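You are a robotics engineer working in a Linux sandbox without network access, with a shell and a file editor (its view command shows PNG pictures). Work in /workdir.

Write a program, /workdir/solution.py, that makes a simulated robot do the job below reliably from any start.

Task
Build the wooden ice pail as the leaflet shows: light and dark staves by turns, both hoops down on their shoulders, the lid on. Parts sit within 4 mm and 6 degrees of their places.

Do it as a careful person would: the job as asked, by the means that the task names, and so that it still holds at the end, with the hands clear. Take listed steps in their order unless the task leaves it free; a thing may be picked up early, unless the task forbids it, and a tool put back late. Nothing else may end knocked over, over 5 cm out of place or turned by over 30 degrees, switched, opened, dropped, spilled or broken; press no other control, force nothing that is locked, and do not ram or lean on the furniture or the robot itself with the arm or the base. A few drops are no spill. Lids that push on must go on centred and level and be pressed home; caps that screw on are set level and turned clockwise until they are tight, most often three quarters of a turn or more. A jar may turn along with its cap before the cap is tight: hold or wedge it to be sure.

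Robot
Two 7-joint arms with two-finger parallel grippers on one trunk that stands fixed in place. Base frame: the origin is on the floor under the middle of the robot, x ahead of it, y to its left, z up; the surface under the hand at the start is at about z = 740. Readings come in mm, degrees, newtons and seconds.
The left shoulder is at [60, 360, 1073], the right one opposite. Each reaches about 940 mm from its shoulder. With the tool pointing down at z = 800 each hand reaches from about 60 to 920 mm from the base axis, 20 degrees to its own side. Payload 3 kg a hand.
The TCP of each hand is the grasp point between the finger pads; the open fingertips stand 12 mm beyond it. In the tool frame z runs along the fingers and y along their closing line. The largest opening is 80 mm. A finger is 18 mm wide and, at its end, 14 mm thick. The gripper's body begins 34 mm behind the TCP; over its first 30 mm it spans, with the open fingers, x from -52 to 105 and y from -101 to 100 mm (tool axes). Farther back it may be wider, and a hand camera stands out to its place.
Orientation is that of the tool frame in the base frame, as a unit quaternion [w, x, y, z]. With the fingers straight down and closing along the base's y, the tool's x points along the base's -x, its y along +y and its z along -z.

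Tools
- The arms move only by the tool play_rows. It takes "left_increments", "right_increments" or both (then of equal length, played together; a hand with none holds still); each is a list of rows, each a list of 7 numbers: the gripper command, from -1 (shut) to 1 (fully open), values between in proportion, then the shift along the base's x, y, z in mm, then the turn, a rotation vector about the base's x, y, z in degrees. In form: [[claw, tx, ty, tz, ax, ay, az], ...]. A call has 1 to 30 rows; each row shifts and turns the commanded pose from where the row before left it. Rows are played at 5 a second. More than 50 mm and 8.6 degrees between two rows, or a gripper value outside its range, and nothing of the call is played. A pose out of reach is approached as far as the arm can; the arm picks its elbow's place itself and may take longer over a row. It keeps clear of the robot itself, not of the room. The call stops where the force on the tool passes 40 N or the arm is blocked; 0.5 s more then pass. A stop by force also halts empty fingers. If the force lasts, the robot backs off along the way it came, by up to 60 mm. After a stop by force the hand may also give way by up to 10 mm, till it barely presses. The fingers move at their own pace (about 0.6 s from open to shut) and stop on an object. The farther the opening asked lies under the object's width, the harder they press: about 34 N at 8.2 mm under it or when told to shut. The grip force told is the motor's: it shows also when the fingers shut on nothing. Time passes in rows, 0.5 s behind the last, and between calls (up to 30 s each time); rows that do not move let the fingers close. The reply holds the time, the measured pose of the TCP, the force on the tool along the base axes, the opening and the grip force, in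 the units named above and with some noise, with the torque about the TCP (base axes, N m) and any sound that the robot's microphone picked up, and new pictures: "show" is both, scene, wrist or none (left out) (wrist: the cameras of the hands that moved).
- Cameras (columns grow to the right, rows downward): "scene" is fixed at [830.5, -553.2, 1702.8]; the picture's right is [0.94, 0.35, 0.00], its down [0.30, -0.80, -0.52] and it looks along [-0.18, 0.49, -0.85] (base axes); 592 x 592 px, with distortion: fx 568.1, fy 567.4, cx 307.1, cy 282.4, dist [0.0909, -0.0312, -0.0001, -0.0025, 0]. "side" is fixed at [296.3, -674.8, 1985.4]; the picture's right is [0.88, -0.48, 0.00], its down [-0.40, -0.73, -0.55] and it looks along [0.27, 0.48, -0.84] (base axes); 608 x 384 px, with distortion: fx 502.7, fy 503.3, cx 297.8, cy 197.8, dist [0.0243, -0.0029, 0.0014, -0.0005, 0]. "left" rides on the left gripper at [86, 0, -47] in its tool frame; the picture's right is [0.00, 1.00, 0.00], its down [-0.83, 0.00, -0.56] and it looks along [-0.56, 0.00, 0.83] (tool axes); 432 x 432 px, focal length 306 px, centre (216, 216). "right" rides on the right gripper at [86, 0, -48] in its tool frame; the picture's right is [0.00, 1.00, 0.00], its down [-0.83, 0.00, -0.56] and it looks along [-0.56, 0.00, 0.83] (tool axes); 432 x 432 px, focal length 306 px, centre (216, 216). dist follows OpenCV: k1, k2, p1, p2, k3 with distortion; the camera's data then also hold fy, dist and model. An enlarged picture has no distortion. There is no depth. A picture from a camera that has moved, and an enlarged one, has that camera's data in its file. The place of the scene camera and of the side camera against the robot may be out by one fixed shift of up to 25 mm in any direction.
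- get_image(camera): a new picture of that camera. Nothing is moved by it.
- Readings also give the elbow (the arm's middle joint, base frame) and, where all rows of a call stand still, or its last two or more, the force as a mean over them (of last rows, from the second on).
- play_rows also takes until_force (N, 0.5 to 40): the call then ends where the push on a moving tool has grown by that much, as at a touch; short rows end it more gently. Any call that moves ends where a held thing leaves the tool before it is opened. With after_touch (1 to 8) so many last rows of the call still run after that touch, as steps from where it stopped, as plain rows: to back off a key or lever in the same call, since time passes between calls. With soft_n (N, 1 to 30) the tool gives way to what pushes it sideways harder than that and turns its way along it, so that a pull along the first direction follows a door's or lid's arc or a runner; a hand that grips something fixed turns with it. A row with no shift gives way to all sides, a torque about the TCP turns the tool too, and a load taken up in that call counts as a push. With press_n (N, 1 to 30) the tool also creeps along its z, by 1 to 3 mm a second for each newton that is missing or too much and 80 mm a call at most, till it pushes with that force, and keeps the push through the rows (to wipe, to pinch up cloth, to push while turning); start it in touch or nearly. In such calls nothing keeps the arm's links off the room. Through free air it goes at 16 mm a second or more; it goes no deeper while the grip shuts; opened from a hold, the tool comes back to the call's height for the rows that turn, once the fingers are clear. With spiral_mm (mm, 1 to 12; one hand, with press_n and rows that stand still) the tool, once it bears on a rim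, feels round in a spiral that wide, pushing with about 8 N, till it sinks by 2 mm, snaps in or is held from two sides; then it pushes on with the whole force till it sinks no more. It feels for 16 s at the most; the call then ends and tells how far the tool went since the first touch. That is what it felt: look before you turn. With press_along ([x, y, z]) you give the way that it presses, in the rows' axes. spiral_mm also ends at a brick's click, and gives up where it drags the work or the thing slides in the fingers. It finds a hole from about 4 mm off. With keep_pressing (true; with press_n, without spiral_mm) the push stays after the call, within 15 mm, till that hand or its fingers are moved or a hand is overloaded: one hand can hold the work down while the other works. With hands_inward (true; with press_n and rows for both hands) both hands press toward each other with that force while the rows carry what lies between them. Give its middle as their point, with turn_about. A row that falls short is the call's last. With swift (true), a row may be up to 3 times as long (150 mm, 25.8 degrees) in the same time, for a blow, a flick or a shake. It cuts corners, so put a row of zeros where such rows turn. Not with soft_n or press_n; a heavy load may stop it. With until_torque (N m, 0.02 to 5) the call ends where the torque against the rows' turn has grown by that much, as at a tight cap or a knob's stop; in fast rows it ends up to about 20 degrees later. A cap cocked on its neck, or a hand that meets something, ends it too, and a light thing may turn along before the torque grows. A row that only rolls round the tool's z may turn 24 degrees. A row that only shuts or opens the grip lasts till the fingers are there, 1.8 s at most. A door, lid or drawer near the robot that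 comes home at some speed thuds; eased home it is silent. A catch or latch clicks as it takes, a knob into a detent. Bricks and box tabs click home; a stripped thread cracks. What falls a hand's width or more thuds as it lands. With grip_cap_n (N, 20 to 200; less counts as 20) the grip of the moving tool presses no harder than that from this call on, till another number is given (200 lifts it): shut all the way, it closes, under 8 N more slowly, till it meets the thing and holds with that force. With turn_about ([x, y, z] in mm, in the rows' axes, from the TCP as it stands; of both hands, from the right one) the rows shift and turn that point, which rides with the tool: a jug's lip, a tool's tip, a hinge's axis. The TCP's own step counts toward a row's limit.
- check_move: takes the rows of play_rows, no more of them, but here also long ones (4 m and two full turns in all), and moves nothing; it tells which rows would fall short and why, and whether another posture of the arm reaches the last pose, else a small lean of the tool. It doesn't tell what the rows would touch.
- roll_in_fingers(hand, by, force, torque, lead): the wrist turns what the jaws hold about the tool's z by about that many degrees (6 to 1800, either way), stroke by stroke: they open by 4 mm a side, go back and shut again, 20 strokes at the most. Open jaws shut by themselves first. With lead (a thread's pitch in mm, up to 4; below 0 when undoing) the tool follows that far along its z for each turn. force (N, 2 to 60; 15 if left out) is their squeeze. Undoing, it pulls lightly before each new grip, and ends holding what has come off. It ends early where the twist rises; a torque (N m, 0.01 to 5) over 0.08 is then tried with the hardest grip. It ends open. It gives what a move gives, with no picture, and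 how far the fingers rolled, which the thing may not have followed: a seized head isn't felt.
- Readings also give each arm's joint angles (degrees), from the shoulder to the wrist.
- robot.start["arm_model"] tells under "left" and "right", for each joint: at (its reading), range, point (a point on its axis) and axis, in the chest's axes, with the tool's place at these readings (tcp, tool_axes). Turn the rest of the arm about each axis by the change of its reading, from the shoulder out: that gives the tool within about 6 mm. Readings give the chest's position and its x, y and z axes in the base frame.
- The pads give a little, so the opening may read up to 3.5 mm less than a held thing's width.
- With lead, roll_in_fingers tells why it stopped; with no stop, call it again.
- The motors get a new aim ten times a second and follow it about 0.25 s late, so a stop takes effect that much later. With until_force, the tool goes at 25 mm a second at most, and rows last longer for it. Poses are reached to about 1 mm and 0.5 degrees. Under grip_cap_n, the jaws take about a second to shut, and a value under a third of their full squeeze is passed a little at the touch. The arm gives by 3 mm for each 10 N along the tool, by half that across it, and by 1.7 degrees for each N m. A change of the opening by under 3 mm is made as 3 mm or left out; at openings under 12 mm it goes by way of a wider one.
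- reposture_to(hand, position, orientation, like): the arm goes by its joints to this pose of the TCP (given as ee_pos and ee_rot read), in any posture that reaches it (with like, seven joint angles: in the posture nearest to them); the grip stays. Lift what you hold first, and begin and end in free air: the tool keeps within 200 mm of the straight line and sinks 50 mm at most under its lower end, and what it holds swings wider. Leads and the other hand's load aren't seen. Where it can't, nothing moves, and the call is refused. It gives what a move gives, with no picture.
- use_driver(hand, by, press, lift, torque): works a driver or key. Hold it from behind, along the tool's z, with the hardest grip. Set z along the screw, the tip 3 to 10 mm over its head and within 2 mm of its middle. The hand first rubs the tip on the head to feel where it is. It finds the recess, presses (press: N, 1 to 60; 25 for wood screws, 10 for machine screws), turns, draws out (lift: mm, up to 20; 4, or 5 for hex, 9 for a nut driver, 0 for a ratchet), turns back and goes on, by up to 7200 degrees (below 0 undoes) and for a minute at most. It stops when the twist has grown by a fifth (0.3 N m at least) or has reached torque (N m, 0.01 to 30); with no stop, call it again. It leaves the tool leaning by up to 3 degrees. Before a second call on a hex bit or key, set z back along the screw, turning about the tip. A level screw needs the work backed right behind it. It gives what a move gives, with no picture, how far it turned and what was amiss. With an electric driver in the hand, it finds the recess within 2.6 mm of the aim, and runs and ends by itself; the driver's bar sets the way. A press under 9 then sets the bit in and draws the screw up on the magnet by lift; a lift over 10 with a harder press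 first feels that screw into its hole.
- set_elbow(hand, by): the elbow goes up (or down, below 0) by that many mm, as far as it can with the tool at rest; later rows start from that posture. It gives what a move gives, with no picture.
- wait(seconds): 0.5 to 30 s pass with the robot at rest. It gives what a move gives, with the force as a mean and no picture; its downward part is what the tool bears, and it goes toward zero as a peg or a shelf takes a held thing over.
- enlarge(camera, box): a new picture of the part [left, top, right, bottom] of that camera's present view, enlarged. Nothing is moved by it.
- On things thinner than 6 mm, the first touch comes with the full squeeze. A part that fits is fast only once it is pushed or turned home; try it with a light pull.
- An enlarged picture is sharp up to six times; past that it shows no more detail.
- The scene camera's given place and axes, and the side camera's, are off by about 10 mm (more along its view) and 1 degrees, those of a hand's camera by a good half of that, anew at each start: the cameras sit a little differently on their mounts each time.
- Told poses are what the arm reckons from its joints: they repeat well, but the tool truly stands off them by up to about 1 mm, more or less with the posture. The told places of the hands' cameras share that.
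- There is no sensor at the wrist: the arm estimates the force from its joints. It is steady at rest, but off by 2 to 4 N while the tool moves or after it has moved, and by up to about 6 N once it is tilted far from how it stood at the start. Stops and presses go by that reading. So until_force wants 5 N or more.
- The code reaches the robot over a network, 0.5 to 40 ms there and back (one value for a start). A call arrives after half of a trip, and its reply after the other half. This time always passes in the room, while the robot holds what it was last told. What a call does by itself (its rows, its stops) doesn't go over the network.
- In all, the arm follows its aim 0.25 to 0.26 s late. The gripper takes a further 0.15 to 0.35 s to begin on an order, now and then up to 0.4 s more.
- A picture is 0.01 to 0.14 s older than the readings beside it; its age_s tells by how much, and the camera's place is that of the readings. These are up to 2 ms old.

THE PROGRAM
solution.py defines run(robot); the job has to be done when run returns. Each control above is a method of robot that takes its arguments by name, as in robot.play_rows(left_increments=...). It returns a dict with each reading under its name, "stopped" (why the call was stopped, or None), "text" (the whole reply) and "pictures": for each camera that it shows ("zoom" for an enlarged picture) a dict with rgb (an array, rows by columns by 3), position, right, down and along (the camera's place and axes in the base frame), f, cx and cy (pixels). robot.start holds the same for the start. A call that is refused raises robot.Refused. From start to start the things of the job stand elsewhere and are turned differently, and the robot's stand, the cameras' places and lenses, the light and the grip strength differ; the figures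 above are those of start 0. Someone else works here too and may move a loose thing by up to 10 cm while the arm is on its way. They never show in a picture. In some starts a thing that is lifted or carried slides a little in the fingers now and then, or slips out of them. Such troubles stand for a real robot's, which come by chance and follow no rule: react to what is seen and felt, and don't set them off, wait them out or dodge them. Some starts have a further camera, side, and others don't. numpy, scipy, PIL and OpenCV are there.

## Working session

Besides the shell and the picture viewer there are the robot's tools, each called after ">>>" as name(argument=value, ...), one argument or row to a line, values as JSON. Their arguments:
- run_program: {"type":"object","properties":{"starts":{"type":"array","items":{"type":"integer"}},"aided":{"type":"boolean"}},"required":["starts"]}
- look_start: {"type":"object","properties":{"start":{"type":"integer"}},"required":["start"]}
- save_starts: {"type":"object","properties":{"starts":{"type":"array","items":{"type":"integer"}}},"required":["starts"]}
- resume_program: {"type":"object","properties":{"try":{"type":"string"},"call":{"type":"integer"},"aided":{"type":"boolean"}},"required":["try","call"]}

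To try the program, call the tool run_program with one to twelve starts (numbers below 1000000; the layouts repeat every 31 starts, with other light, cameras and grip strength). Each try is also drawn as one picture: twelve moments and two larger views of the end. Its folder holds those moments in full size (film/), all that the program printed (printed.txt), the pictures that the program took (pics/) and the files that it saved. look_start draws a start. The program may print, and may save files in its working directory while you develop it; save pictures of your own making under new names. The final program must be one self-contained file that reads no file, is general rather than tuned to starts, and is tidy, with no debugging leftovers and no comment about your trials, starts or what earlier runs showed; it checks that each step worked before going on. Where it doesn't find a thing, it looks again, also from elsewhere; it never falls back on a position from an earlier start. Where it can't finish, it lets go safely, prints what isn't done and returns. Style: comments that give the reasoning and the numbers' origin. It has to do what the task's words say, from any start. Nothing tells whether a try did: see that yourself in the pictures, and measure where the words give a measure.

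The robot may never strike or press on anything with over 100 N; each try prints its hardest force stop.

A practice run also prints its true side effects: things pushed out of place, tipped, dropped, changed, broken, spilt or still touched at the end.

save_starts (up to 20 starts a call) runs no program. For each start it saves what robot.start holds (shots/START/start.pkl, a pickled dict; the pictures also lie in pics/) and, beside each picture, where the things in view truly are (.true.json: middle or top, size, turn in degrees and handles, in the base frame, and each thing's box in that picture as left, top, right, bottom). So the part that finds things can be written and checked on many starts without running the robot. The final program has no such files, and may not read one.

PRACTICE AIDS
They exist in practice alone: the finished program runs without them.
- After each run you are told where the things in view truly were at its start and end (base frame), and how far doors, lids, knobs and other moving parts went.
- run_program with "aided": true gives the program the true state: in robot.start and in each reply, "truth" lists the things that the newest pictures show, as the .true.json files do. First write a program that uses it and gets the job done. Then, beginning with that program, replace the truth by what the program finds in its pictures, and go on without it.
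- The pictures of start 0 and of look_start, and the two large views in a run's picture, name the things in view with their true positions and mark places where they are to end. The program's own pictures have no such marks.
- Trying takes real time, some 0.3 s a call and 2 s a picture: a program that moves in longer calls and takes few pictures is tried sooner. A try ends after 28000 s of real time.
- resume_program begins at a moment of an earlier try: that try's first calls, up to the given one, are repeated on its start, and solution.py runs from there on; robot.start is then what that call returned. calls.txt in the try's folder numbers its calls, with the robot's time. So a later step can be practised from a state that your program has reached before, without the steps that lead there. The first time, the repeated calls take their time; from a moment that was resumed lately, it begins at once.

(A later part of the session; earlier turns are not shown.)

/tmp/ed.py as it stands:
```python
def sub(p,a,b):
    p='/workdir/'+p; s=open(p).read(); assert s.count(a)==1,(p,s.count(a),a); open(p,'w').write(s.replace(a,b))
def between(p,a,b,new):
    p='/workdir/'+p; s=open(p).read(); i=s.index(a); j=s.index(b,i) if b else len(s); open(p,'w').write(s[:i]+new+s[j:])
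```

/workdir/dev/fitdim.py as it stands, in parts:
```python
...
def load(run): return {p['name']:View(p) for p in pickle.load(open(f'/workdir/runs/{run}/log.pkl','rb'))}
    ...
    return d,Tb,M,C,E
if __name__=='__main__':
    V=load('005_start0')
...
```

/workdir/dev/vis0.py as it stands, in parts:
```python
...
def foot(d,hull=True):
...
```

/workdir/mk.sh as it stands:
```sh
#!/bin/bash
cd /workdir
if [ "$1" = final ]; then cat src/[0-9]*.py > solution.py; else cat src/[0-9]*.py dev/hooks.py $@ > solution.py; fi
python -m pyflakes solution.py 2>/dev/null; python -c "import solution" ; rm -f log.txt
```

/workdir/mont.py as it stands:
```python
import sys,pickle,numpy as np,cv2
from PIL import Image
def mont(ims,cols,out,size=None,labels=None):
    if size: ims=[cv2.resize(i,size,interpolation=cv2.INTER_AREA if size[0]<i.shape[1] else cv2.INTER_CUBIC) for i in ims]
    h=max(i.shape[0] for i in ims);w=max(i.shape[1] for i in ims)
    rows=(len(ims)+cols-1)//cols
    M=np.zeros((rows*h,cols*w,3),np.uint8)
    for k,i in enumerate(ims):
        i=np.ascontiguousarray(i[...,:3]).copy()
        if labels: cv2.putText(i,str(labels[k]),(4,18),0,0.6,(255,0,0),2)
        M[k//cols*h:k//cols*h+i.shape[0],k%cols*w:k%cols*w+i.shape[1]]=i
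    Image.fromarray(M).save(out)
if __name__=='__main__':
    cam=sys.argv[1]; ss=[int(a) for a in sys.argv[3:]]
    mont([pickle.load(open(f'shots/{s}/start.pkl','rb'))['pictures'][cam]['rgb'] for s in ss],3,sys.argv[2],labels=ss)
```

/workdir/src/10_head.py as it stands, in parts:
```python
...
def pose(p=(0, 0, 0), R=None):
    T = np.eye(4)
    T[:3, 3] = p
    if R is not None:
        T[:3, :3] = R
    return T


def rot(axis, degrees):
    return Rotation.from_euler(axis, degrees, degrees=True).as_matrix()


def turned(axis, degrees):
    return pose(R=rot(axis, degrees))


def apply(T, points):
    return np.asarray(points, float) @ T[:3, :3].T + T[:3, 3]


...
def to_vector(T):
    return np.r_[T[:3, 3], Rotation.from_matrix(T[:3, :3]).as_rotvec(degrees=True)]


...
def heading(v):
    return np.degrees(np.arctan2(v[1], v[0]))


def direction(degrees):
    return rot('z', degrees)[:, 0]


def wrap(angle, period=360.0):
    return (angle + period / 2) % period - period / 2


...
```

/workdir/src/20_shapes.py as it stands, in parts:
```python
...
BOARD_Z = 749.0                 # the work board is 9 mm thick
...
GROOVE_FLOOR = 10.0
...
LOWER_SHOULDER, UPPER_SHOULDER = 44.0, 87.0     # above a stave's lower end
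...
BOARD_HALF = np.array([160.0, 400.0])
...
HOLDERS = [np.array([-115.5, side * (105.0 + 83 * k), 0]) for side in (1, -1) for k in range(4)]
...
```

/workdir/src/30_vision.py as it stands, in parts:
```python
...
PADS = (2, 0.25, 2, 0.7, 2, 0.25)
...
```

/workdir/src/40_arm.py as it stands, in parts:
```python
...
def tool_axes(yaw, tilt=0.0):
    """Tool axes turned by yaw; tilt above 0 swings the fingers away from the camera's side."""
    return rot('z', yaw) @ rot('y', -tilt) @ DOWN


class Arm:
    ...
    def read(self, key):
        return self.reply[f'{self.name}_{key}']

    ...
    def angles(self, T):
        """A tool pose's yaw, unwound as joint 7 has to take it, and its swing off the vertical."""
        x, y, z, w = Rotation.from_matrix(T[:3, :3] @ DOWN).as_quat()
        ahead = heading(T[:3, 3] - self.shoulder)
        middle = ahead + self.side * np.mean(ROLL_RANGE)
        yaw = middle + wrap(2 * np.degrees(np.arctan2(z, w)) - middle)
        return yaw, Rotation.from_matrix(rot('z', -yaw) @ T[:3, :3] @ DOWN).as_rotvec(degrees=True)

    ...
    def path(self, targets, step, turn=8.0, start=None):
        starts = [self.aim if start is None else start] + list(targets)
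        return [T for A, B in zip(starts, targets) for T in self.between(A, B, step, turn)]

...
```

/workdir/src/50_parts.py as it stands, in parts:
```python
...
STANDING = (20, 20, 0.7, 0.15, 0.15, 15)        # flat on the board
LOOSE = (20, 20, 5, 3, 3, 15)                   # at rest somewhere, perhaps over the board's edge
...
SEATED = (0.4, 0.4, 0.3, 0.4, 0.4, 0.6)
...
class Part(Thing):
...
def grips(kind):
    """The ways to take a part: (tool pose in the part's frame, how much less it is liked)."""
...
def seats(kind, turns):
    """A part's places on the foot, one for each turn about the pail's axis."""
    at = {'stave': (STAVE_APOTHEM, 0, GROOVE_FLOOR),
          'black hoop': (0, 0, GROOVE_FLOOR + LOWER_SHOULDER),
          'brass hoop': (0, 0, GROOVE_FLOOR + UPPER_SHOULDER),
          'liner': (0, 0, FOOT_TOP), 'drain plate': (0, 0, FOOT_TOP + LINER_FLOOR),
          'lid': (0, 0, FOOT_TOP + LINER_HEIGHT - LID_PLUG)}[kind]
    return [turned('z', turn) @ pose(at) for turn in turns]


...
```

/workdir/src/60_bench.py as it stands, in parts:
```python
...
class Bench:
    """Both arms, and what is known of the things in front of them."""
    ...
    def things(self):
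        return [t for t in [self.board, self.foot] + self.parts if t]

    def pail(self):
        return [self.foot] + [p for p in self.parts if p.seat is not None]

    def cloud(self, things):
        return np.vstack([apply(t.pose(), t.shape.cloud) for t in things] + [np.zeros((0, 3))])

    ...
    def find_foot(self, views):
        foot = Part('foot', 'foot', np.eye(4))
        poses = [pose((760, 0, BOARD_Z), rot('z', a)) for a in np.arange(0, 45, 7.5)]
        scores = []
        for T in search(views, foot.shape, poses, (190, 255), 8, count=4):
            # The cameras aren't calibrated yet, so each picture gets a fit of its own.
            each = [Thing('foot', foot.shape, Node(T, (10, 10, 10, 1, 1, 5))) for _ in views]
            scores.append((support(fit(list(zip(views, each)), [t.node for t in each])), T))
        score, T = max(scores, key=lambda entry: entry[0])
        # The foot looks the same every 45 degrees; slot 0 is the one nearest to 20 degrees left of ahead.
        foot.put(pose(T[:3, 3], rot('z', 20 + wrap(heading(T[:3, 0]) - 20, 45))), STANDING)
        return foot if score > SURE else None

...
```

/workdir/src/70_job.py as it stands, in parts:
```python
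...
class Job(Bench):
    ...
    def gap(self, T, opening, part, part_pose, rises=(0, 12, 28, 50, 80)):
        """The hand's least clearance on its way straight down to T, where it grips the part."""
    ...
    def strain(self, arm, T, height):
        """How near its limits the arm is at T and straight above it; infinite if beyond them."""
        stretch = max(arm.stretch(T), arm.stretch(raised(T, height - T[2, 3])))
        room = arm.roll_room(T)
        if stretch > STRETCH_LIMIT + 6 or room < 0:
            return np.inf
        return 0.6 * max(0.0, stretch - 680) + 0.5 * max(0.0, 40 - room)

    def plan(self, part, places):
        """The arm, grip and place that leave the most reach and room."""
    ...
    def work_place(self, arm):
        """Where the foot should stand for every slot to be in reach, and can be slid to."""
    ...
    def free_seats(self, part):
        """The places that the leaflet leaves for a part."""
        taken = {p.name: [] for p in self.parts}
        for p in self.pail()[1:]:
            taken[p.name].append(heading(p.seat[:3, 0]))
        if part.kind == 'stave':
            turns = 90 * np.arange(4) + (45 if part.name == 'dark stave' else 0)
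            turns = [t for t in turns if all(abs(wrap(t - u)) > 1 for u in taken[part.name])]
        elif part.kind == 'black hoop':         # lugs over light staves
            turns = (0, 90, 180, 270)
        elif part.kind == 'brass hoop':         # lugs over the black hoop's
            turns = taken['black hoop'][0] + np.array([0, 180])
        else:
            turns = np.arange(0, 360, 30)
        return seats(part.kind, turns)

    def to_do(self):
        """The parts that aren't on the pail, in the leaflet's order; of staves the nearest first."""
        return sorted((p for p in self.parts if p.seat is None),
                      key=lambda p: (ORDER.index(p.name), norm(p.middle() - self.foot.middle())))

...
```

View /workdir/v/a.png

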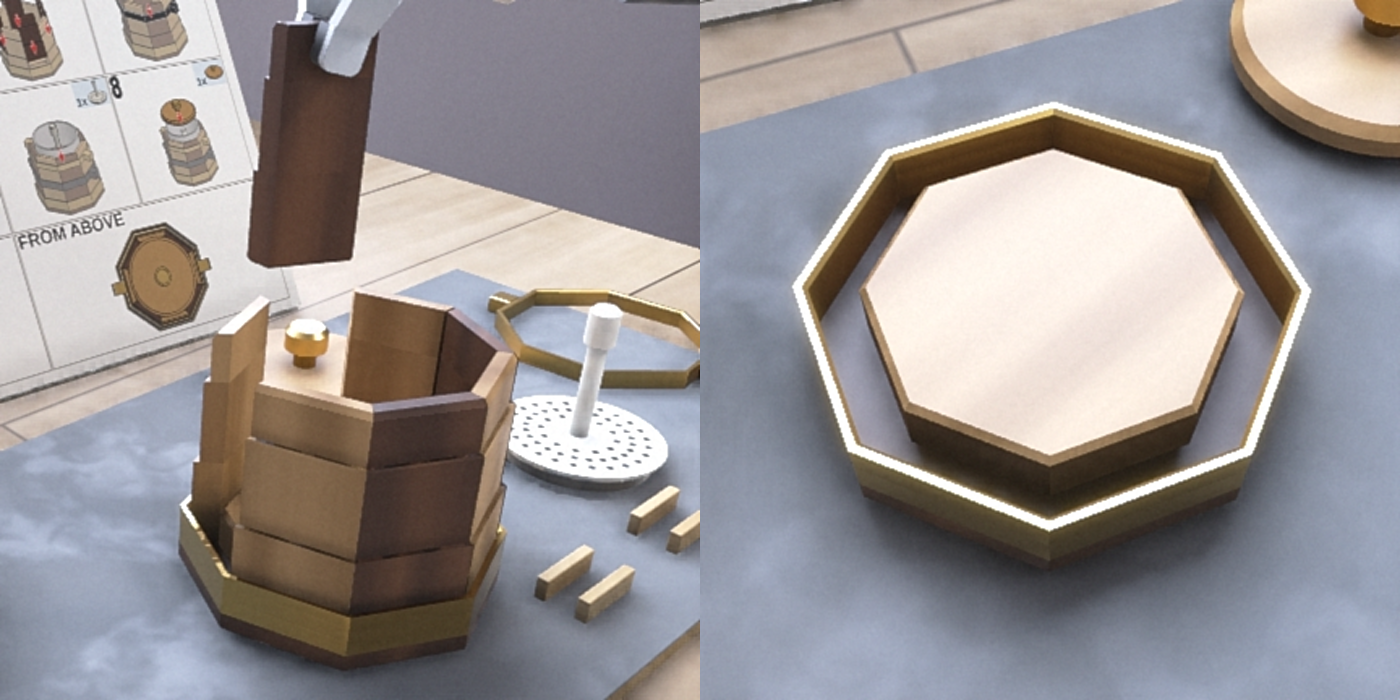

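```bash
cd /workdir; python - <<'E'
import sys; sys.path.insert(0,'/tmp')
from ed import *
sub('src/60_bench.py',"nearest to 20 degrees left of ahead.","nearest to 15 degrees left of ahead.")
sub('src/60_bench.py',"rot('z', 20 + wrap(heading(T[:3, 0]) - 20, 45))","rot('z', 15 + wrap(heading(T[:3, 0]) - 15, 45))")
sub('src/70_job.py',"""        elif part.kind == 'black hoop':         # lugs over light staves
            turns = (0, 90, 180, 270)
        elif part.kind == 'brass hoop':         # lugs over the black hoop's
            turns = taken['black hoop'][0] + np.array([0, 180])
""","""        elif part.kind.endswith('hoop'):        # lugs left and right, over light staves
            turns = (90, 270)
""")
sub('src/50_parts.py',"'brass hoop': (0, 0, GROOVE_FLOOR + UPPER_SHOULDER),","'brass hoop': (0, 0, GROOVE_FLOOR + UPPER_SHOULDER - 1),     # its edge sinks into the bevel")
E
./mk.sh
```

```text
(no output)
```

>>> run_program(
  starts=[2,10,11,14,22,28],
)

```text
start 2: the program ran to its end; ended at 778 s after 499 calls; force stops 0; side effects: none; picture: runs/018_start2/film.png
truly, at the start (base frame, mm): pail foot middle [761.0, -19.0, 764.0], turned -91.0 degrees; light stave middle [618.0, 89.0, 804.0], turned -91.0 degrees; dark stave middle [613.0, -121.0, 804.0], turned -91.0 degrees; light stave middle [619.0, 172.0, 804.0], turned -91.0 degrees; dark stave middle [612.0, -204.0, 804.0], turned -91.0 degrees; light stave middle [621.0, 255.0, 804.0], turned -91.0 degrees; dark stave middle [610.0, -287.0, 804.0], turned -91.0 degrees; light stave middle [623.0, 338.0, 804.0], turned -91.0 degrees; dark stave middle [608.0, -370.0, 804.0], turned -91.0 degrees; black hoop middle [781.0, 334.0, 757.0], turned -64.0 degrees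; brass hoop middle [767.0, -401.0, 755.0], turned 116.0 degrees; steel liner middle [860.0, 143.0, 801.0], turned -98.0 degrees; drain plate middle [705.0, -183.0, 793.0], turned -91.0 degrees; pail lid middle [830.0, -178.0, 770.0], turned -91.0 degrees; door lever middle [389.0, 622.0, 1021.0], turned to -0.0 degrees (shut 0.0, open 40.0); grey work board middle [731.0, -18.0, 750.0], turned -91.0 degrees
truly, at the end (base frame, mm): pail foot middle [731.0, -19.0, 764.0], turned -81.0 degrees; light stave middle [674.0, -29.0, 814.0], turned -81.0 degrees; dark stave middle [684.0, 15.0, 814.0], turned -126.0 degrees; light stave middle [722.0, 38.0, 814.0], turned -171.0 degrees; dark stave middle [696.0, -67.0, 814.0], turned -36.0 degrees; light stave middle [740.0, -77.0, 814.0], turned 9.0 degrees; dark stave middle [778.0, -54.0, 814.0], turned 54.0 degrees; light stave middle [789.0, -11.0, 814.0], turned 99.0 degrees; dark stave middle [766.0, 27.0, 814.0], turned 143.0 degrees; black hoop middle [732.0, -19.0, 811.0], turned -81.0 degrees; brass hoop middle [731.0, -20.0, 851.0], turned 99.0 degrees; steel liner middle [731.0, -20.0, 831.0], turned -109.0 degrees; drain plate middle [731.0, -19.0, 827.0], turned -82.0 degrees; pail lid middle [732.0, -20.0, 897.0], turned -81.0 degrees; door lever middle [389.0, 622.0, 1021.0], turned to -0.0 degrees (shut 0.0, open 40.0)
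truly, parts that move: door lever turns from 0 (shut) to 40 (open) degrees: -0 at the start, -0 to -0 on the way, -0 at the end
The pail is built.
calls 499 pics 109 robot time 775.5 real 768 cpu 101 elbows 427.0 -431.9

start 10: the program ran to its end; ended at 708 s after 420 calls; force stops 0; side effects: none; picture: runs/018_start10/film.png
truly, at the start (base frame, mm): pail foot middle [778.0, -8.0, 764.0], turned -40.0 degrees; light stave middle [625.0, 77.0, 804.0], turned -90.0 degrees; dark stave middle [625.0, -133.0, 804.0], turned -90.0 degrees; light stave middle [625.0, 160.0, 804.0], turned -90.0 degrees; dark stave middle [625.0, -216.0, 804.0], turned -90.0 degrees; light stave middle [625.0, 243.0, 804.0], turned -90.0 degrees; dark stave middle [625.0, -299.0, 804.0], turned -90.0 degrees; light stave middle [625.0, 326.0, 804.0], turned -90.0 degrees; dark stave middle [625.0, -382.0, 804.0], turned -90.0 degrees; black hoop middle [773.0, 357.0, 757.0], turned -107.0 degrees; brass hoop middle [754.0, -400.0, 755.0], turned -56.0 degrees; steel liner middle [749.0, 174.0, 801.0], turned 33.0 degrees; drain plate middle [715.0, -209.0, 793.0], turned -98.0 degrees; pail lid middle [842.0, -186.0, 770.0], turned -90.0 degrees; grey work board middle [740.0, -28.0, 750.0], turned -90.0 degrees
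truly, at the end (base frame, mm): pail foot middle [725.0, -23.0, 764.0], turned -40.0 degrees; light stave middle [667.0, -29.0, 814.0], turned -85.0 degrees; dark stave middle [679.0, 14.0, 814.0], turned -130.0 degrees; light stave middle [719.0, 35.0, 814.0], turned -175.0 degrees; dark stave middle [687.0, -68.0, 814.0], turned -39.0 degrees; light stave middle [731.0, -81.0, 814.0], turned 5.0 degrees; dark stave middle [770.0, -60.0, 814.0], turned 50.0 degrees; light stave middle [783.0, -18.0, 814.0], turned 95.0 degrees; dark stave middle [762.0, 22.0, 814.0], turned 141.0 degrees; black hoop middle [773.0, 357.0, 757.0], turned -107.0 degrees; brass hoop middle [754.0, -400.0, 755.0], turned -56.0 degrees; steel liner middle [749.0, 174.0, 801.0], turned 33.0 degrees; drain plate middle [715.0, -209.0, 793.0], turned -98.0 degrees; pail lid middle [842.0, -186.0, 770.0], turned -90.0 degrees
truly, parts that move: door lever turns from 0 (shut) to 40 (open) degrees: -0 at the start, -0 to -0 on the way, -0 at the end
Trying again: the right arm was stopped on its way: stopped in row 4 (right hand): the held thing left the tool; the commanded pose is now the measured one
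Trying again: no way to bring the black hoop to its place
Trying again: no way to bring the black hoop to its place
Trying again: no way to bring the black hoop to its place
Trying again: no way to bring the black hoop to its place
Not finished: no way to bring the black hoop to its place.  Still to go on: black hoop, brass hoop, liner, drain plate, lid
calls 420 pics 91 robot time 707.6 real 677 cpu 123 elbows 379.0 -471.1

start 11: the program ran to its end; ended at 670 s after 405 calls; force stops 0; side effects: none; picture: runs/018_start11/film.png
truly, at the start (base frame, mm): pail foot middle [770.0, -78.0, 764.0], turned -90.0 degrees; light stave middle [625.0, 27.0, 804.0], turned -90.0 degrees; dark stave middle [624.0, -183.0, 804.0], turned -90.0 degrees; light stave middle [625.0, 110.0, 804.0], turned -90.0 degrees; dark stave middle [624.0, -266.0, 804.0], turned -90.0 degrees; light stave middle [625.0, 193.0, 804.0], turned -90.0 degrees; dark stave middle [624.0, -349.0, 804.0], turned -90.0 degrees; light stave middle [625.0, 276.0, 804.0], turned -90.0 degrees; dark stave middle [624.0, -432.0, 804.0], turned -90.0 degrees; black hoop middle [796.0, 298.0, 757.0], turned -175.0 degrees; brass hoop middle [793.0, -459.0, 755.0], turned -108.0 degrees; steel liner middle [734.0, 133.0, 801.0], turned 130.0 degrees; drain plate middle [581.0, -69.0, 793.0], turned -81.0 degrees; pail lid middle [842.0, -236.0, 770.0], turned -90.0 degrees; grey work board middle [740.0, -78.0, 750.0], turned -90.0 degrees
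truly, at the end (base frame, mm): pail foot middle [719.0, -37.0, 764.0], turned -84.0 degrees; light stave middle [712.0, 21.0, 814.0], turned -174.0 degrees; dark stave middle [673.0, 0.0, 814.0], turned -128.0 degrees; light stave middle [661.0, -43.0, 814.0], turned -84.0 degrees; dark stave middle [683.0, -82.0, 814.0], turned -39.0 degrees; light stave middle [726.0, -95.0, 814.0], turned 7.0 degrees; dark stave middle [765.0, -73.0, 814.0], turned 51.0 degrees; light stave middle [777.0, -30.0, 814.0], turned 96.0 degrees; dark stave middle [755.0, 9.0, 814.0], turned 141.0 degrees; black hoop middle [796.0, 298.0, 757.0], turned -175.0 degrees; brass hoop middle [793.0, -459.0, 755.0], turned -108.0 degrees; steel liner middle [734.0, 133.0, 801.0], turned 130.0 degrees; drain plate middle [581.0, -69.0, 793.0], turned -81.0 degrees; pail lid middle [842.0, -236.0, 770.0], turned -90.0 degrees; door lever middle [389.0, 572.0, 1021.0], turned to -0.0 degrees (shut 0.0, open 40.0)
truly, parts that move: door lever turns from 0 (shut) to 40 (open) degrees: -0 at the start, -0 to -0 on the way, -0 at the end
Trying again: no way to bring the black hoop to its place
Trying again: no way to bring the black hoop to its place
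Trying again: no way to bring the black hoop to its place
Trying again: no way to bring the black hoop to its place
Not finished: no way to bring the black hoop to its place.  Still to go on: black hoop, brass hoop, liner, drain plate, lid
calls 405 pics 87 robot time 669.7 real 672 cpu 114 elbows 378.9 -448.0

start 14: the program ran to its end; ended at 836 s after 531 calls; force stops 0; side effects: none; picture: runs/018_start14/film.png
truly, at the start (base frame, mm): pail foot middle [818.0, 77.0, 764.0], turned -93.0 degrees; light stave middle [678.0, 189.0, 804.0], turned -93.0 degrees; dark stave middle [668.0, -21.0, 804.0], turned -93.0 degrees; light stave middle [682.0, 272.0, 804.0], turned -93.0 degrees; dark stave middle [664.0, -104.0, 804.0], turned -93.0 degrees; light stave middle [686.0, 354.0, 804.0], turned -93.0 degrees; dark stave middle [660.0, -187.0, 804.0], turned -93.0 degrees; light stave middle [690.0, 437.0, 804.0], turned -93.0 degrees; dark stave middle [656.0, -270.0, 804.0], turned -93.0 degrees; black hoop middle [836.0, 429.0, 757.0], turned 163.0 degrees; brass hoop middle [812.0, -294.0, 755.0], turned -93.0 degrees; steel liner middle [826.0, 263.0, 801.0], turned -151.0 degrees; drain plate middle [758.0, -86.0, 793.0], turned -93.0 degrees; pail lid middle [882.0, -84.0, 770.0], turned -93.0 degrees; door middle [150.0, 722.0, 999.0], turned to 0.0 degrees (shut 0.0, open 100.0); door lever middle [439.0, 722.0, 1021.0], turned to -0.0 degrees (shut 0.0, open 40.0)
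truly, at the end (base frame, mm): pail foot middle [709.0, 86.0, 764.0], turned -68.0 degrees; light stave middle [655.0, 64.0, 814.0], turned -68.0 degrees; dark stave middle [687.0, 32.0, 814.0], turned -23.0 degrees; light stave middle [688.0, 141.0, 814.0], turned -158.0 degrees; dark stave middle [656.0, 109.0, 814.0], turned -113.0 degrees; light stave middle [731.0, 31.0, 814.0], turned 22.0 degrees; dark stave middle [763.0, 63.0, 814.0], turned 67.0 degrees; light stave middle [764.0, 107.0, 814.0], turned 112.0 degrees; dark stave middle [733.0, 140.0, 814.0], turned 156.0 degrees; black hoop middle [710.0, 86.0, 811.0], turned 112.0 degrees; brass hoop middle [710.0, 86.0, 851.0], turned -68.0 degrees; steel liner middle [711.0, 86.0, 831.0], turned -151.0 degrees; drain plate middle [711.0, 87.0, 827.0], turned -99.0 degrees; pail lid middle [712.0, 86.0, 897.0], turned -101.0 degrees; door lever middle [439.0, 722.0, 1021.0], turned to -0.0 degrees (shut 0.0, open 40.0)
truly, parts that move: door turns from 0 (shut) to 100 (open) degrees: 0 at the start, 0 to 0 on the way, 0 at the end; door lever turns from 0 (shut) to 40 (open) degrees: -0 at the start, -0 to -0 on the way, -0 at the end
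Trying again: the right arm was stopped on its way: stopped in row 5 (right hand): the held thing left the tool; the commanded pose is now the measured one
The pail is built.
calls 531 pics 115 robot time 833.4 real 810 cpu 124 elbows 475.0 -476.0

start 22: the program ran to its end; ended at 668 s after 391 calls; force stops 0; side effects: none; picture: runs/018_start22/film.png
truly, at the start (base frame, mm): pail foot middle [820.0, -21.0, 764.0], turned 76.0 degrees; light stave middle [609.0, 79.0, 804.0], turned -89.0 degrees; dark stave middle [613.0, -131.0, 804.0], turned -89.0 degrees; light stave middle [608.0, 162.0, 804.0], turned -89.0 degrees; dark stave middle [614.0, -214.0, 804.0], turned -89.0 degrees; light stave middle [606.0, 245.0, 804.0], turned -89.0 degrees; dark stave middle [616.0, -297.0, 804.0], turned -89.0 degrees; light stave middle [605.0, 328.0, 804.0], turned -89.0 degrees; dark stave middle [617.0, -379.0, 804.0], turned -89.0 degrees; black hoop middle [762.0, 340.0, 757.0], turned -22.0 degrees; brass hoop middle [762.0, -331.0, 755.0], turned -170.0 degrees; steel liner middle [804.0, 138.0, 801.0], turned -89.0 degrees; drain plate middle [707.0, -189.0, 793.0], turned -89.0 degrees; pail lid middle [831.0, -180.0, 770.0], turned -89.0 degrees; grey work board middle [727.0, -24.0, 750.0], turned -89.0 degrees
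truly, at the end (base frame, mm): pail foot middle [735.0, 12.0, 764.0], turned 77.0 degrees; light stave middle [704.0, 62.0, 814.0], turned -148.0 degrees; dark stave middle [678.0, 26.0, 814.0], turned -104.0 degrees; light stave middle [684.0, -19.0, 814.0], turned -59.0 degrees; dark stave middle [720.0, -45.0, 814.0], turned -14.0 degrees; light stave middle [785.0, 42.0, 814.0], turned 121.0 degrees; dark stave middle [748.0, 68.0, 814.0], turned 166.0 degrees; light stave middle [765.0, -39.0, 814.0], turned 31.0 degrees; dark stave middle [791.0, -2.0, 814.0], turned 76.0 degrees; black hoop middle [762.0, 340.0, 757.0], turned -22.0 degrees; brass hoop middle [762.0, -331.0, 755.0], turned -170.0 degrees; steel liner middle [804.0, 138.0, 801.0], turned -89.0 degrees; drain plate middle [707.0, -189.0, 793.0], turned -89.0 degrees; pail lid middle [831.0, -180.0, 770.0], turned -89.0 degrees; door lever middle [389.0, 672.0, 1021.0], turned to -0.0 degrees (shut 0.0, open 40.0)
truly, parts that move: door lever turns from 0 (shut) to 40 (open) degrees: -0 at the start, -0 to -0 on the way, -0 at the end
Trying again: no way to bring the black hoop to its place
Trying again: no way to bring the black hoop to its place
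Trying again: no way to bring the black hoop to its place
Trying again: no way to bring the black hoop to its place
Not finished: no way to bring the black hoop to its place.  Still to go on: black hoop, brass hoop, liner, drain plate, lid
calls 391 pics 85 robot time 668.0 real 659 cpu 116 elbows 392.2 -467.1

start 28: the program ran to its end; ended at 684 s after 405 calls; force stops 0; side effects: none; picture: runs/018_start28/film.png
truly, at the start (base frame, mm): pail foot middle [820.0, -28.0, 764.0], turned -90.0 degrees; light stave middle [675.0, 77.0, 804.0], turned -90.0 degrees; dark stave middle [674.0, -133.0, 804.0], turned -90.0 degrees; light stave middle [675.0, 160.0, 804.0], turned -90.0 degrees; dark stave middle [674.0, -216.0, 804.0], turned -90.0 degrees; light stave middle [675.0, 243.0, 804.0], turned -90.0 degrees; dark stave middle [674.0, -299.0, 804.0], turned -90.0 degrees; light stave middle [675.0, 326.0, 804.0], turned -90.0 degrees; dark stave middle [674.0, -382.0, 804.0], turned -90.0 degrees; black hoop middle [812.0, 335.0, 757.0], turned 28.0 degrees; brass hoop middle [814.0, -388.0, 755.0], turned 77.0 degrees; steel liner middle [870.0, 132.0, 801.0], turned -90.0 degrees; drain plate middle [644.0, -21.0, 793.0], turned 92.0 degrees; pail lid middle [834.0, -215.0, 770.0], turned 170.0 degrees; door lever middle [439.0, 622.0, 1021.0], turned to -0.0 degrees (shut 0.0, open 40.0)
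truly, at the end (base frame, mm): pail foot middle [785.0, 2.0, 764.0], turned -70.0 degrees; light stave middle [765.0, 56.0, 814.0], turned -161.0 degrees; dark stave middle [732.0, 26.0, 814.0], turned -115.0 degrees; light stave middle [730.0, -18.0, 814.0], turned -70.0 degrees; dark stave middle [760.0, -52.0, 814.0], turned -25.0 degrees; light stave middle [805.0, -54.0, 814.0], turned 19.0 degrees; dark stave middle [837.0, -24.0, 814.0], turned 64.0 degrees; light stave middle [840.0, 20.0, 814.0], turned 109.0 degrees; dark stave middle [810.0, 54.0, 814.0], turned 155.0 degrees; black hoop middle [812.0, 335.0, 757.0], turned 28.0 degrees; brass hoop middle [814.0, -388.0, 755.0], turned 77.0 degrees; steel liner middle [870.0, 132.0, 801.0], turned -90.0 degrees; drain plate middle [644.0, -21.0, 793.0], turned 92.0 degrees; pail lid middle [834.0, -215.0, 770.0], turned 170.0 degrees; door lever middle [439.0, 622.0, 1021.0], turned to -0.0 degrees (shut 0.0, open 40.0)
truly, parts that move: door lever turns from 0 (shut) to 40 (open) degrees: -0 at the start, -0 to -0 on the way, -0 at the end
Trying again: no way to bring the black hoop to its place
Trying again: no way to bring the black hoop to its place
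Trying again: no way to bring the black hoop to its place
Trying again: no way to bring the black hoop to its place
Not finished: no way to bring the black hoop to its place.  Still to go on: black hoop, brass hoop, liner, drain plate, lid
calls 405 pics 87 robot time 683.7 real 694 cpu 117 elbows 473.0 -424.0
```

```bash
cd /workdir; for s in 2 10 11 14 22 28; do echo "== $s"; grep -E "SETBACK|left the tool|plan (black|brass|liner|drain|lid|none)|check|lower False|REFUSED|TEXT|work place" runs/018_start$s/log.txt | cut -c1-260 | uniq -f3 | head -14; done; cat dev/lib.py | head -40
```

```text
== 2
[  70 t 118.2]  work place [728.27 -19.65 749.49  -0.01  -0.02   8.76] from [760.27 -19.65 749.49  -0.01  -0.03  -1.24]
[ 324 t 499.7]   plan black hoop left cost 18.8 slot 90 yaw -64>-81 tilt 12 stretch 595 617
[ 359 t 552.3]   plan brass hoop right cost 7.3 slot 90 yaw 116>99 tilt 0 stretch 667 644
[ 396 t 604.6]   plan liner left cost 17.4 slot -30 yaw 22>9 tilt 12 stretch 678 620
[ 431 t 659.8]   plan drain plate right cost 1.6 slot 0 yaw -61>-51 tilt -0 stretch 583 664
[ 466 t 720.0]   plan lid right cost 4.2 slot 0 yaw 38>49 tilt 10 stretch 678 632
== 10
[  70 t 118.2]  work place [721.99 -23.49 749.4   -0.02  -0.07   5.47] from [777.99  -7.49 749.4   -0.02  -0.07   5.47]
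[ 233 t 356.5]   STOP  row 4 (right hand): the held thing left the tool; the commanded  [1.5, 0.6, -1.5] [626.7, -214.6, 895.7] w 0.0 [250.9, -359.2, 1338.3] [-10.2, 22.0, 25.2, 119.4, -14.5, 41.3, -66.0] []
[ 233 t 356.5]   SETBACK in lift the right arm was stopped on its way: stopped in row 4 (right hand): the held thing left the tool; the commanded pose is now the measured one []
[ 354 t 548.9]   plan none
[ 354 t 548.9]   SETBACK in reach_for no way to bring the black hoop to its place []
[ 369 t 570.2]   plan none
[ 369 t 570.2]   SETBACK in reach_for no way to bring the black hoop to its place [0.83, 0.77, 0.82, 0.81, 0.81, 0.76]
[ 385 t 608.5]   plan none
[ 385 t 608.5]   SETBACK in reach_for no way to bring the black hoop to its place [0.82, 0.79, 0.82, 0.84, 0.81, 0.76]
[ 401 t 647.8]   plan none
[ 401 t 647.8]   SETBACK in reach_for no way to bring the black hoop to its place [0.83, 0.78, 0.83, 0.82, 0.81, 0.76]
[ 417 t 687.4]   plan none
[ 417 t 687.4]   SETBACK in reach_for no way to bring the black hoop to its place [0.83, 0.8, 0.81, 0.81, 0.82, 0.77]
== 11
[  71 t 119.4]  work place [713.41 -38.25 749.61  -0.04   0.08   5.  ] from [769.41 -78.25 749.61  -0.04   0.08  -0.  ]
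[ 339 t 511.2]   plan none
[ 339 t 511.2]   SETBACK in reach_for no way to bring the black hoop to its place []
[ 354 t 532.3]   plan none
[ 354 t 532.3]   SETBACK in reach_for no way to bring the black hoop to its place [0.87, 0.86, 0.85, 0.88, 0.88, 0.79]
[ 370 t 570.4]   plan none
[ 370 t 570.4]   SETBACK in reach_for no way to bring the black hoop to its place [0.87, 0.87, 0.85, 0.9, 0.89, 0.79]
[ 386 t 609.5]   plan none
[ 386 t 609.5]   SETBACK in reach_for no way to bring the black hoop to its place [0.86, 0.86, 0.84, 0.87, 0.88, 0.78]
[ 402 t 648.4]   plan none
[ 402 t 648.4]   SETBACK in reach_for no way to bring the black hoop to its place [0.86, 0.86, 0.84, 0.89, 0.89, 0.78]
== 14
[  70 t 118.2]  work place [705.57  85.58 748.71   0.04  -0.03  22.19] from [817.57  77.58 748.71   0.05  -0.02  -2.81]
[ 324 t 497.9]   plan black hoop left cost 19.2 slot 90 yaw -18>-68 tilt 12 stretch 594 541
[ 359 t 547.9]   plan brass hoop right cost 14.2 slot 90 yaw 87>112 tilt 0 stretch 667 687
[ 372 t 571.4]  STOP  row 5 (right hand): the held thing left the tool; the commanded  [-2.9, -1.2, 1.3] [783.4, -239.0, 930.9] w 0.0 [336.0, -361.9, 1248.3] [-7.1, 43.9, 23.0, 77.4, -17.8, 62.4, -76.8] ['heard: thud']
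[ 372 t 571.4]  SETBACK in add the right arm was stopped on its way: stopped in row 5 (right hand): the held thing left the tool; the commanded pose is now the measured one []
[ 391 t 595.3]   plan brass hoop right cost 16.5 slot 90 yaw 92>112 tilt 0 stretch 656 688
[ 428 t 668.1]   plan liner left cost 8.0 slot -30 yaw -67>-68 tilt 0 stretch 644 582
[ 463 t 720.0]   plan drain plate right cost 7.8 slot -30 yaw 18>12 tilt 10 stretch 629 669
[ 498 t 775.4]   plan lid right cost 24.0 slot -30 yaw 179>172 tilt -40 stretch 693 618
== 22
[  70 t 119.8]  work place [732.56  11.92 749.38   0.    -0.08  30.65] from [820.56 -20.08 749.38   0.    -0.08  30.65]
[ 325 t 507.9]   plan none
[ 325 t 507.9]   SETBACK in reach_for no way to bring the black hoop to its place []
[ 340 t 529.0]   plan none
[ 340 t 529.0]   SETBACK in reach_for no way to bring the black hoop to its place [0.8, 0.62, 0.82, 0.81, 0.84, 0.71]
[ 356 t 567.5]   plan none
[ 356 t 567.5]   SETBACK in reach_for no way to bring the black hoop to its place [0.79, 0.62, 0.81, 0.81, 0.83, 0.69]
[ 372 t 607.0]   plan none
[ 372 t 607.0]   SETBACK in reach_for no way to bring the black hoop to its place [0.8, 0.6, 0.82, 0.8, 0.83, 0.7]
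[ 388 t 646.7]   plan none
[ 388 t 646.7]   SETBACK in reach_for no way to bring the black hoop to its place [0.8, 0.64, 0.81, 0.78, 0.83, 0.71]
== 28
[  70 t 119.9]  work place [771.18  -4.46 748.56   0.05  -0.06  19.62] from [819.18 -28.46 748.56   0.06  -0.05  -0.38]
[ 323 t 500.7]   TEXT ['right hand out of reach, approached as far as the arm can: row 1 (row 1: the arm is stretched; short by 5.0 mm and 1.0 degrees)']
[ 339 t 525.4]   plan none
[ 339 t 525.4]   SETBACK in reach_for no way to bring the black hoop to its place []
[ 354 t 546.1]   plan none
[ 354 t 546.1]   SETBACK in reach_for no way to bring the black hoop to its place [0.74, 0.62, 0.81, 0.73, 0.85, 0.67]
[ 370 t 584.7]   plan none
[ 370 t 584.7]   SETBACK in reach_for no way to bring the black hoop to its place [0.75, 0.61, 0.82, 0.75, 0.85, 0.68]
[ 386 t 623.3]   plan none
[ 386 t 623.3]   SETBACK in reach_for no way to bring the black hoop to its place [0.76, 0.31, 0.58, 0.85, 0.8, 0.9, 0.67]
[ 402 t 662.8]   plan none
[ 402 t 662.8]   SETBACK in reach_for no way to bring the black hoop to its place [0.75, 0.32, 0.57, 0.81, 0.77, 0.87, 0.66]
import glob,pickle,time,sys,os
sys.path.insert(0,'/workdir')
exec(compile(''.join(open(f).read() for f in sorted(glob.glob('/workdir/src/[0-9]*.py'))),'src','exec'))
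from mont import mont
np.set_printoptions(precision=2,suppress=True,linewidth=150)
def overlay(view,things,others=(),k=2,matches=None):
    im=cv2.resize(view.rgb,None,fx=k,fy=k,interpolation=cv2.INTER_CUBIC)
    for t in things:
        e=view.edges_of(t,others)
        if len(e[0])<3: continue
        m=Match(view,t,e,2,1)
        u=view.pixels(apply(inv(view.camera())@t.pose(),e[0]))
        for p,h in zip(u,m.hits):
            cv2.circle(im,tuple(int(round(v*16)) for v in (p+0.5)*k-0.5),16,(0,255,0) if h else (255,0,0),-1,cv2.LINE_AA,4)
    return im
```

```bash
cd /workdir; cat > dev/fake.py <<'E'
exec(open('/workdir/dev/lib.py').read())
import json
class Fake:
    class Refused(Exception): pass
    start=pickle.load(open('/workdir/shots/0/start.pkl','rb'))
def job_from_state(f):
    s=Job(Fake()); st=pickle.load(open(f,'rb'))
    for a,T in zip(s.arms,st['mounts']): a.mount.T=T
    ts=[Part(n,k,T) for n,k,T,seat in st['things']]
    s.board,s.foot,s.parts=ts[0],ts[1],ts[2:]
    for t,(n,k,T,seat) in zip(ts,st['things']):
        t.seat=seat
        if seat is not None: t.put(seat,SEATED,s.foot.node)
    return s
Bench.make_way=lambda s,a:None
Arm.can_follow=lambda s,t:True
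E
cat > dev/t3.py <<'E'
exec(open('/workdir/dev/fake.py').read())
for run in sys.argv[1:]:
    s=job_from_state(sorted(glob.glob(f'/workdir/runs/{run}/state*.pkl'))[-1])
    part=s.to_do()[0]; print(run,part.name,to_vector(part.pose()))
    arm=s.arms[0]
    for grip,d in grips(part.kind):
        pick=part.pose()@grip
        print(d,'pick yaw %.0f'%arm.angles(pick)[0],'strain %.1f gap %.1f'%(s.strain(arm,pick,900),s.gap(pick,32,part,part.pose())),end=' || ')
        for place in s.free_seats(part):
            put=s.foot.pose()@place@grip
            print('put yaw %.0f'%arm.angles(put)[0],'strain %.1f gap %.1f'%(s.strain(arm,put,900),s.gap(put,26,part,s.foot.pose()@place)),end=' | ')
        print()
E
python dev/t3.py 018_start22 018_start11
```

```text
018_start22 black hoop [762.1  340.65 748.29   0.06  -1.47 157.83]
0.0 pick yaw -202 strain 23.2 gap 19.4 || put yaw -239 strain inf gap 0.0 | put yaw -59 strain 0.0 gap 0.0 | 
7.0 pick yaw -202 strain inf gap 9.3 || put yaw -239 strain inf gap 0.0 | put yaw -59 strain 0.0 gap 0.0 | 
12.0 pick yaw -202 strain inf gap 1.0 || put yaw -239 strain inf gap 3.0 | put yaw -59 strain 0.0 gap 0.0 | 
17.0 pick yaw -202 strain inf gap -6.9 || put yaw -239 strain inf gap 4.4 | put yaw -59 strain 0.0 gap 0.0 | 
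23.0 pick yaw -202 strain inf gap -15.5 || put yaw -239 strain inf gap 4.3 | put yaw -59 strain 0.0 gap 0.0 | 
30.0 pick yaw -202 strain inf gap -24.6 || put yaw -239 strain inf gap 4.4 | put yaw -59 strain 0.0 gap 0.0 | 
0.0 pick yaw -22 strain 0.0 gap 31.0 || put yaw -59 strain 0.0 gap 0.0 | put yaw -239 strain inf gap 0.0 | 
7.0 pick yaw -22 strain 0.0 gap 31.5 || put yaw -59 strain 0.0 gap 0.0 | put yaw -239 strain inf gap 0.0 | 
12.0 pick yaw -22 strain 0.0 gap 29.0 || put yaw -59 strain 0.0 gap 0.0 | put yaw -239 strain inf gap 3.0 | 
17.0 pick yaw -22 strain 0.0 gap 19.4 || put yaw -59 strain 0.0 gap 0.0 | put yaw -239 strain inf gap 4.4 | 
23.0 pick yaw -22 strain 0.0 gap 7.7 || put yaw -59 strain 0.0 gap 0.0 | put yaw -239 strain inf gap 4.3 | 
30.0 pick yaw -22 strain 0.0 gap -6.1 || put yaw -59 strain 0.0 gap 0.0 | put yaw -239 strain inf gap 4.4 | 
018_start11 black hoop [796.09 299.21 747.7    0.47  -0.55   5.14]
0.0 pick yaw 5 strain 0.0 gap 6.6 || put yaw 96 strain inf gap 0.0 | put yaw -84 strain 0.0 gap 0.0 | 
7.0 pick yaw 5 strain 0.0 gap 6.6 || put yaw 96 strain inf gap 0.0 | put yaw -84 strain 0.0 gap 0.0 | 
12.0 pick yaw 5 strain 0.0 gap 6.6 || put yaw 96 strain inf gap 3.0 | put yaw -84 strain 0.0 gap 0.0 | 
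17.0 pick yaw 5 strain 0.0 gap 6.3 || put yaw 96 strain inf gap 4.4 | put yaw -84 strain 0.0 gap 0.0 | 
23.0 pick yaw 5 strain 0.0 gap 0.0 || put yaw 96 strain inf gap 4.4 | put yaw -84 strain 0.0 gap 0.0 | 
30.0 pick yaw 5 strain 0.0 gap -9.5 || put yaw 96 strain inf gap 4.4 | put yaw -84 strain 0.0 gap 0.0 | 
0.0 pick yaw -175 strain inf gap 6.9 || put yaw -84 strain 0.0 gap 0.0 | put yaw 96 strain inf gap 0.0 | 
7.0 pick yaw -175 strain inf gap -5.7 || put yaw -84 strain 0.0 gap 0.0 | put yaw 96 strain inf gap 0.0 | 
12.0 pick yaw -175 strain inf gap -14.1 || put yaw -84 strain 0.0 gap 0.0 | put yaw 96 strain inf gap 3.0 | 
17.0 pick yaw -175 strain inf gap -22.1 || put yaw -84 strain 0.0 gap 0.0 | put yaw 96 strain inf gap 4.4 | 
23.0 pick yaw -175 strain inf gap -30.8 || put yaw -84 strain 0.0 gap 0.0 | put yaw 96 strain inf gap 4.4 | 
30.0 pick yaw -175 strain inf gap -39.9 || put yaw -84 strain 0.0 gap 0.0 | put yaw 96 strain inf gap 4.4 | 
```

```bash
cd /workdir; cat >> dev/fake.py <<'E'
def truth(n):
    out={}
    for f in glob.glob(f'/workdir/shots/{n}/**/*.true.json',recursive=True):
        d=json.load(open(f)); d=d if isinstance(d,list) else d['things']
        for t in d:
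            if 'centre' in t: out[(t['name'],round(t['centre'][0]),round(t['centre'][1]))]=t
    return list(out.values())
def job_from_truth(n):
    s=Job(Fake()); ts=truth(n)
    L=sorted([t for t in ts if t['name']=='light stave'],key=lambda t:t['centre'][1]); yaw=L[0]['yaw']+90
    B=pose((*L[0]['centre'][:2],BOARD_Z),rot('z',yaw))@pose((115.5,-105,0))
    s.board=Part('board','board',B)
    for k,h in enumerate(HOLDERS): s.parts.append(Part('light stave' if k<4 else 'dark stave','stave',B@pose(h+(6.5,0,0),rot('z',180))))
    names={'pail foot':'foot','black hoop':'black hoop','brass hoop':'brass hoop','steel liner':'liner','drain plate':'drain plate','pail lid':'lid'}
    for t in ts:
        if t['name'] in names:
            k=names[t['name']]; y=t['yaw'] if k!='foot' else 15+wrap(t['yaw']-15,45)
            p=Part(k,k,pose((*t['centre'][:2],BOARD_Z),rot('z',y)))
            if k=='foot': s.foot=p
            else: s.parts.append(p)
    assert len(s.parts)==13,(n,len(s.parts))
    for a in s.arms: a.at=a.aim=pose((500,-330*a.side,1090),tool_axes(40*a.side,28))
    return s
E
cat > dev/t4.py <<'E'
exec(open('/workdir/dev/fake.py').read())
def sim(n,seed=None):
    s=job_from_truth(n); out=[]
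    if seed is not None:
        rng=np.random.default_rng(seed); p=rng.choice([s.foot]+s.parts[8:])
        for _ in range(200):
            d=rng.uniform(50,100)*direction(rng.uniform(0,360)); T=pose(d)@p.pose()@turned('z',rng.uniform(-10,10))
            c=apply(T,p.shape.cloud)[::7]; o=s.cloud([t for t in s.things() if t is not p])[::3]
            if abs(apply(inv(s.board.pose()),T[:3,3])[:2]/(BOARD_HALF-35)).max()<1 and T[0,3]<900 and min(norm(o[:,:2]-q[:2],axis=1).min() for q in c)>8: p.put(T,LOOSE); out.append(f'[{p.name} {d[:2].round()}]'); break
    while s.to_do():
        part=s.to_do()[0]; cost,ch=s.plan(part,s.free_seats(part))
        if not ch: out.append('NONE '+part.name); break
        arm,grip,place=ch
        if len(s.pail())==1:
            arm.held=part; arm.at=arm.aim=s.foot.pose()@place@grip; part.put(inv(grip),PADS,arm.node)
            T=s.work_place(arm); s.foot.put(T,STANDING); arm.held=None; out.append('(%.0f %.0f %.0f)'%(*T[:2,3],heading(T[:3,0])))
        part.put(place,SEATED,s.foot.node); part.seat=place
        out.append('%.0f'%cost+('' if part.kind=='stave' else arm.name[0])+('@%.0f'%heading(place[:3,0]) if 'hoop' in part.kind else ''))
    return out
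if __name__=='__main__':
    for n in range(int(sys.argv[1]),31,2): print(n,*sim(n,None if len(sys.argv)<3 else n+100*int(sys.argv[2])),flush=True)
E
python - <<'E'
import sys; sys.path.insert(0,'/tmp')
from ed import *
sub('src/70_job.py',"""        elif part.kind.endswith('hoop'):        # lugs left and right, over light staves
            turns = (90, 270)
""","""        elif part.kind == 'black hoop':         # lugs over light staves
            turns = (0, 90, 180, 270)
        elif part.kind == 'brass hoop':         # lugs over the black hoop's
            turns = taken['black hoop'][0] + np.array([0, 180])
""")
E
export OMP_NUM_THREADS=1; time (python dev/t4.py 0 > /tmp/a.txt & python dev/t4.py 1 > /tmp/b.txt; wait); sort -n /tmp/a.txt /tmp/b.txt
```

```text
0 (730 -20 10) 2 2 17 29 1 1 13 10 19l@0 8r@180 8l 1r 4r
1 (706 40 20) 0 1 4 7 0 1 20 10 35l@-90 10r@-90 8l 3r 12r
2 (737 -19 14) 0 1 21 10 1 1 17 10 18l@-90 8r@90 19l 2r 4r
3 (717 -23 3) 0 2 11 15 1 1 16 11 19l@-90 10r@90 8l 1r 8r
4 (701 -54 2) 6 0 11 30 1 1 4 6 20l@0 10r@180 8l 1r 4r
5 (703 -39 -1) 6 0 8 30 1 1 10 7 20l@180 9r@180 11l 1r 4r
6 (704 -78 10) 9 0 24 9 1 1 2 5 19l@180 9r@180 20l 1r 12r
7 (714 -42 6) 5 2 14 32 1 1 8 7 20l@0 8r@0 8l 1r 4r
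8 (730 -20 10) 2 2 17 18 1 1 13 10 19l@180 8r@-0 18l 1r 8r
9 (703 -13 -1) 0 2 4 14 1 1 14 13 18l@180 10r@180 8l 1r 8r
10 (738 -16 15) 1 2 22 10 1 1 15 10 20l@0 9r@0 8l 4r 8r
11 (714 -38 5) 6 0 11 31 1 1 9 8 18l@180 9r@180 8l 1r 4r
12 (703 -21 -5) 7 0 4 19 1 1 11 15 NONE black hoop
13 (709 -30 0) 0 4 9 19 1 1 11 10 19l@0 10r@180 8l 1r 6r
14 (690 85 22) 0 1 2 4 0 1 23 17 19l@180 9r@180 8l 8r 24r
15 (723 -49 14) 7 0 26 23 1 1 9 7 18l@0 9r@180 8l 1r 5r
16 (711 -25 1) 2 2 8 21 1 1 11 10 19l@180 8r@-0 8l 1r 8r
17 (716 -49 9) 7 0 20 30 1 1 9 5 19l@0 8r@0 14l 1r 4r
18 (730 -20 10) 2 2 17 29 1 1 13 10 NONE black hoop
19 (704 -32 -2) 2 2 6 25 1 1 12 9 18l@180 8r@180 8l 1r 4r
20 (741 4 24) 5 0 22 10 0 1 18 10 19l@0 10r@180 8l 8r 8r
21 (709 -14 1) 0 2 4 17 1 1 13 13 NONE black hoop
22 (732 11 31) 7 1 19 10 0 2 18 14 19l@0 8r@180 8l 8r 4r
23 (697 1 0) 0 2 4 12 1 1 14 14 19l@0 8r@0 14l 1r 8r
24 (714 -1 8) 0 2 6 16 1 1 14 12 19l@90 10r@90 8l 1r 10r
25 (706 40 20) 0 1 4 7 0 1 20 10 19l@0 10r@180 8l 3r 12r
26 (730 -20 10) 2 2 17 18 1 1 13 10 18l@-90 9r@90 13l 1r 8r
27 (723 40 28) 0 1 10 7 0 1 22 10 18l@0 9r@0 8l 8r 12r
28 (772 -4 20) 7 2 28 30 1 2 19 24 18l@0 9r@0 20l 9r 4r
29 (709 -28 0) 2 2 8 22 1 1 11 10 18l@-90 11r@90 8l 1r 8r
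30 (740 2 22) 3 1 19 18 1 1 18 10 18l@0 12r@0 9l 8r 25r
real	1m28.739s
user	2m16.200s
sys	0m30.826s
```

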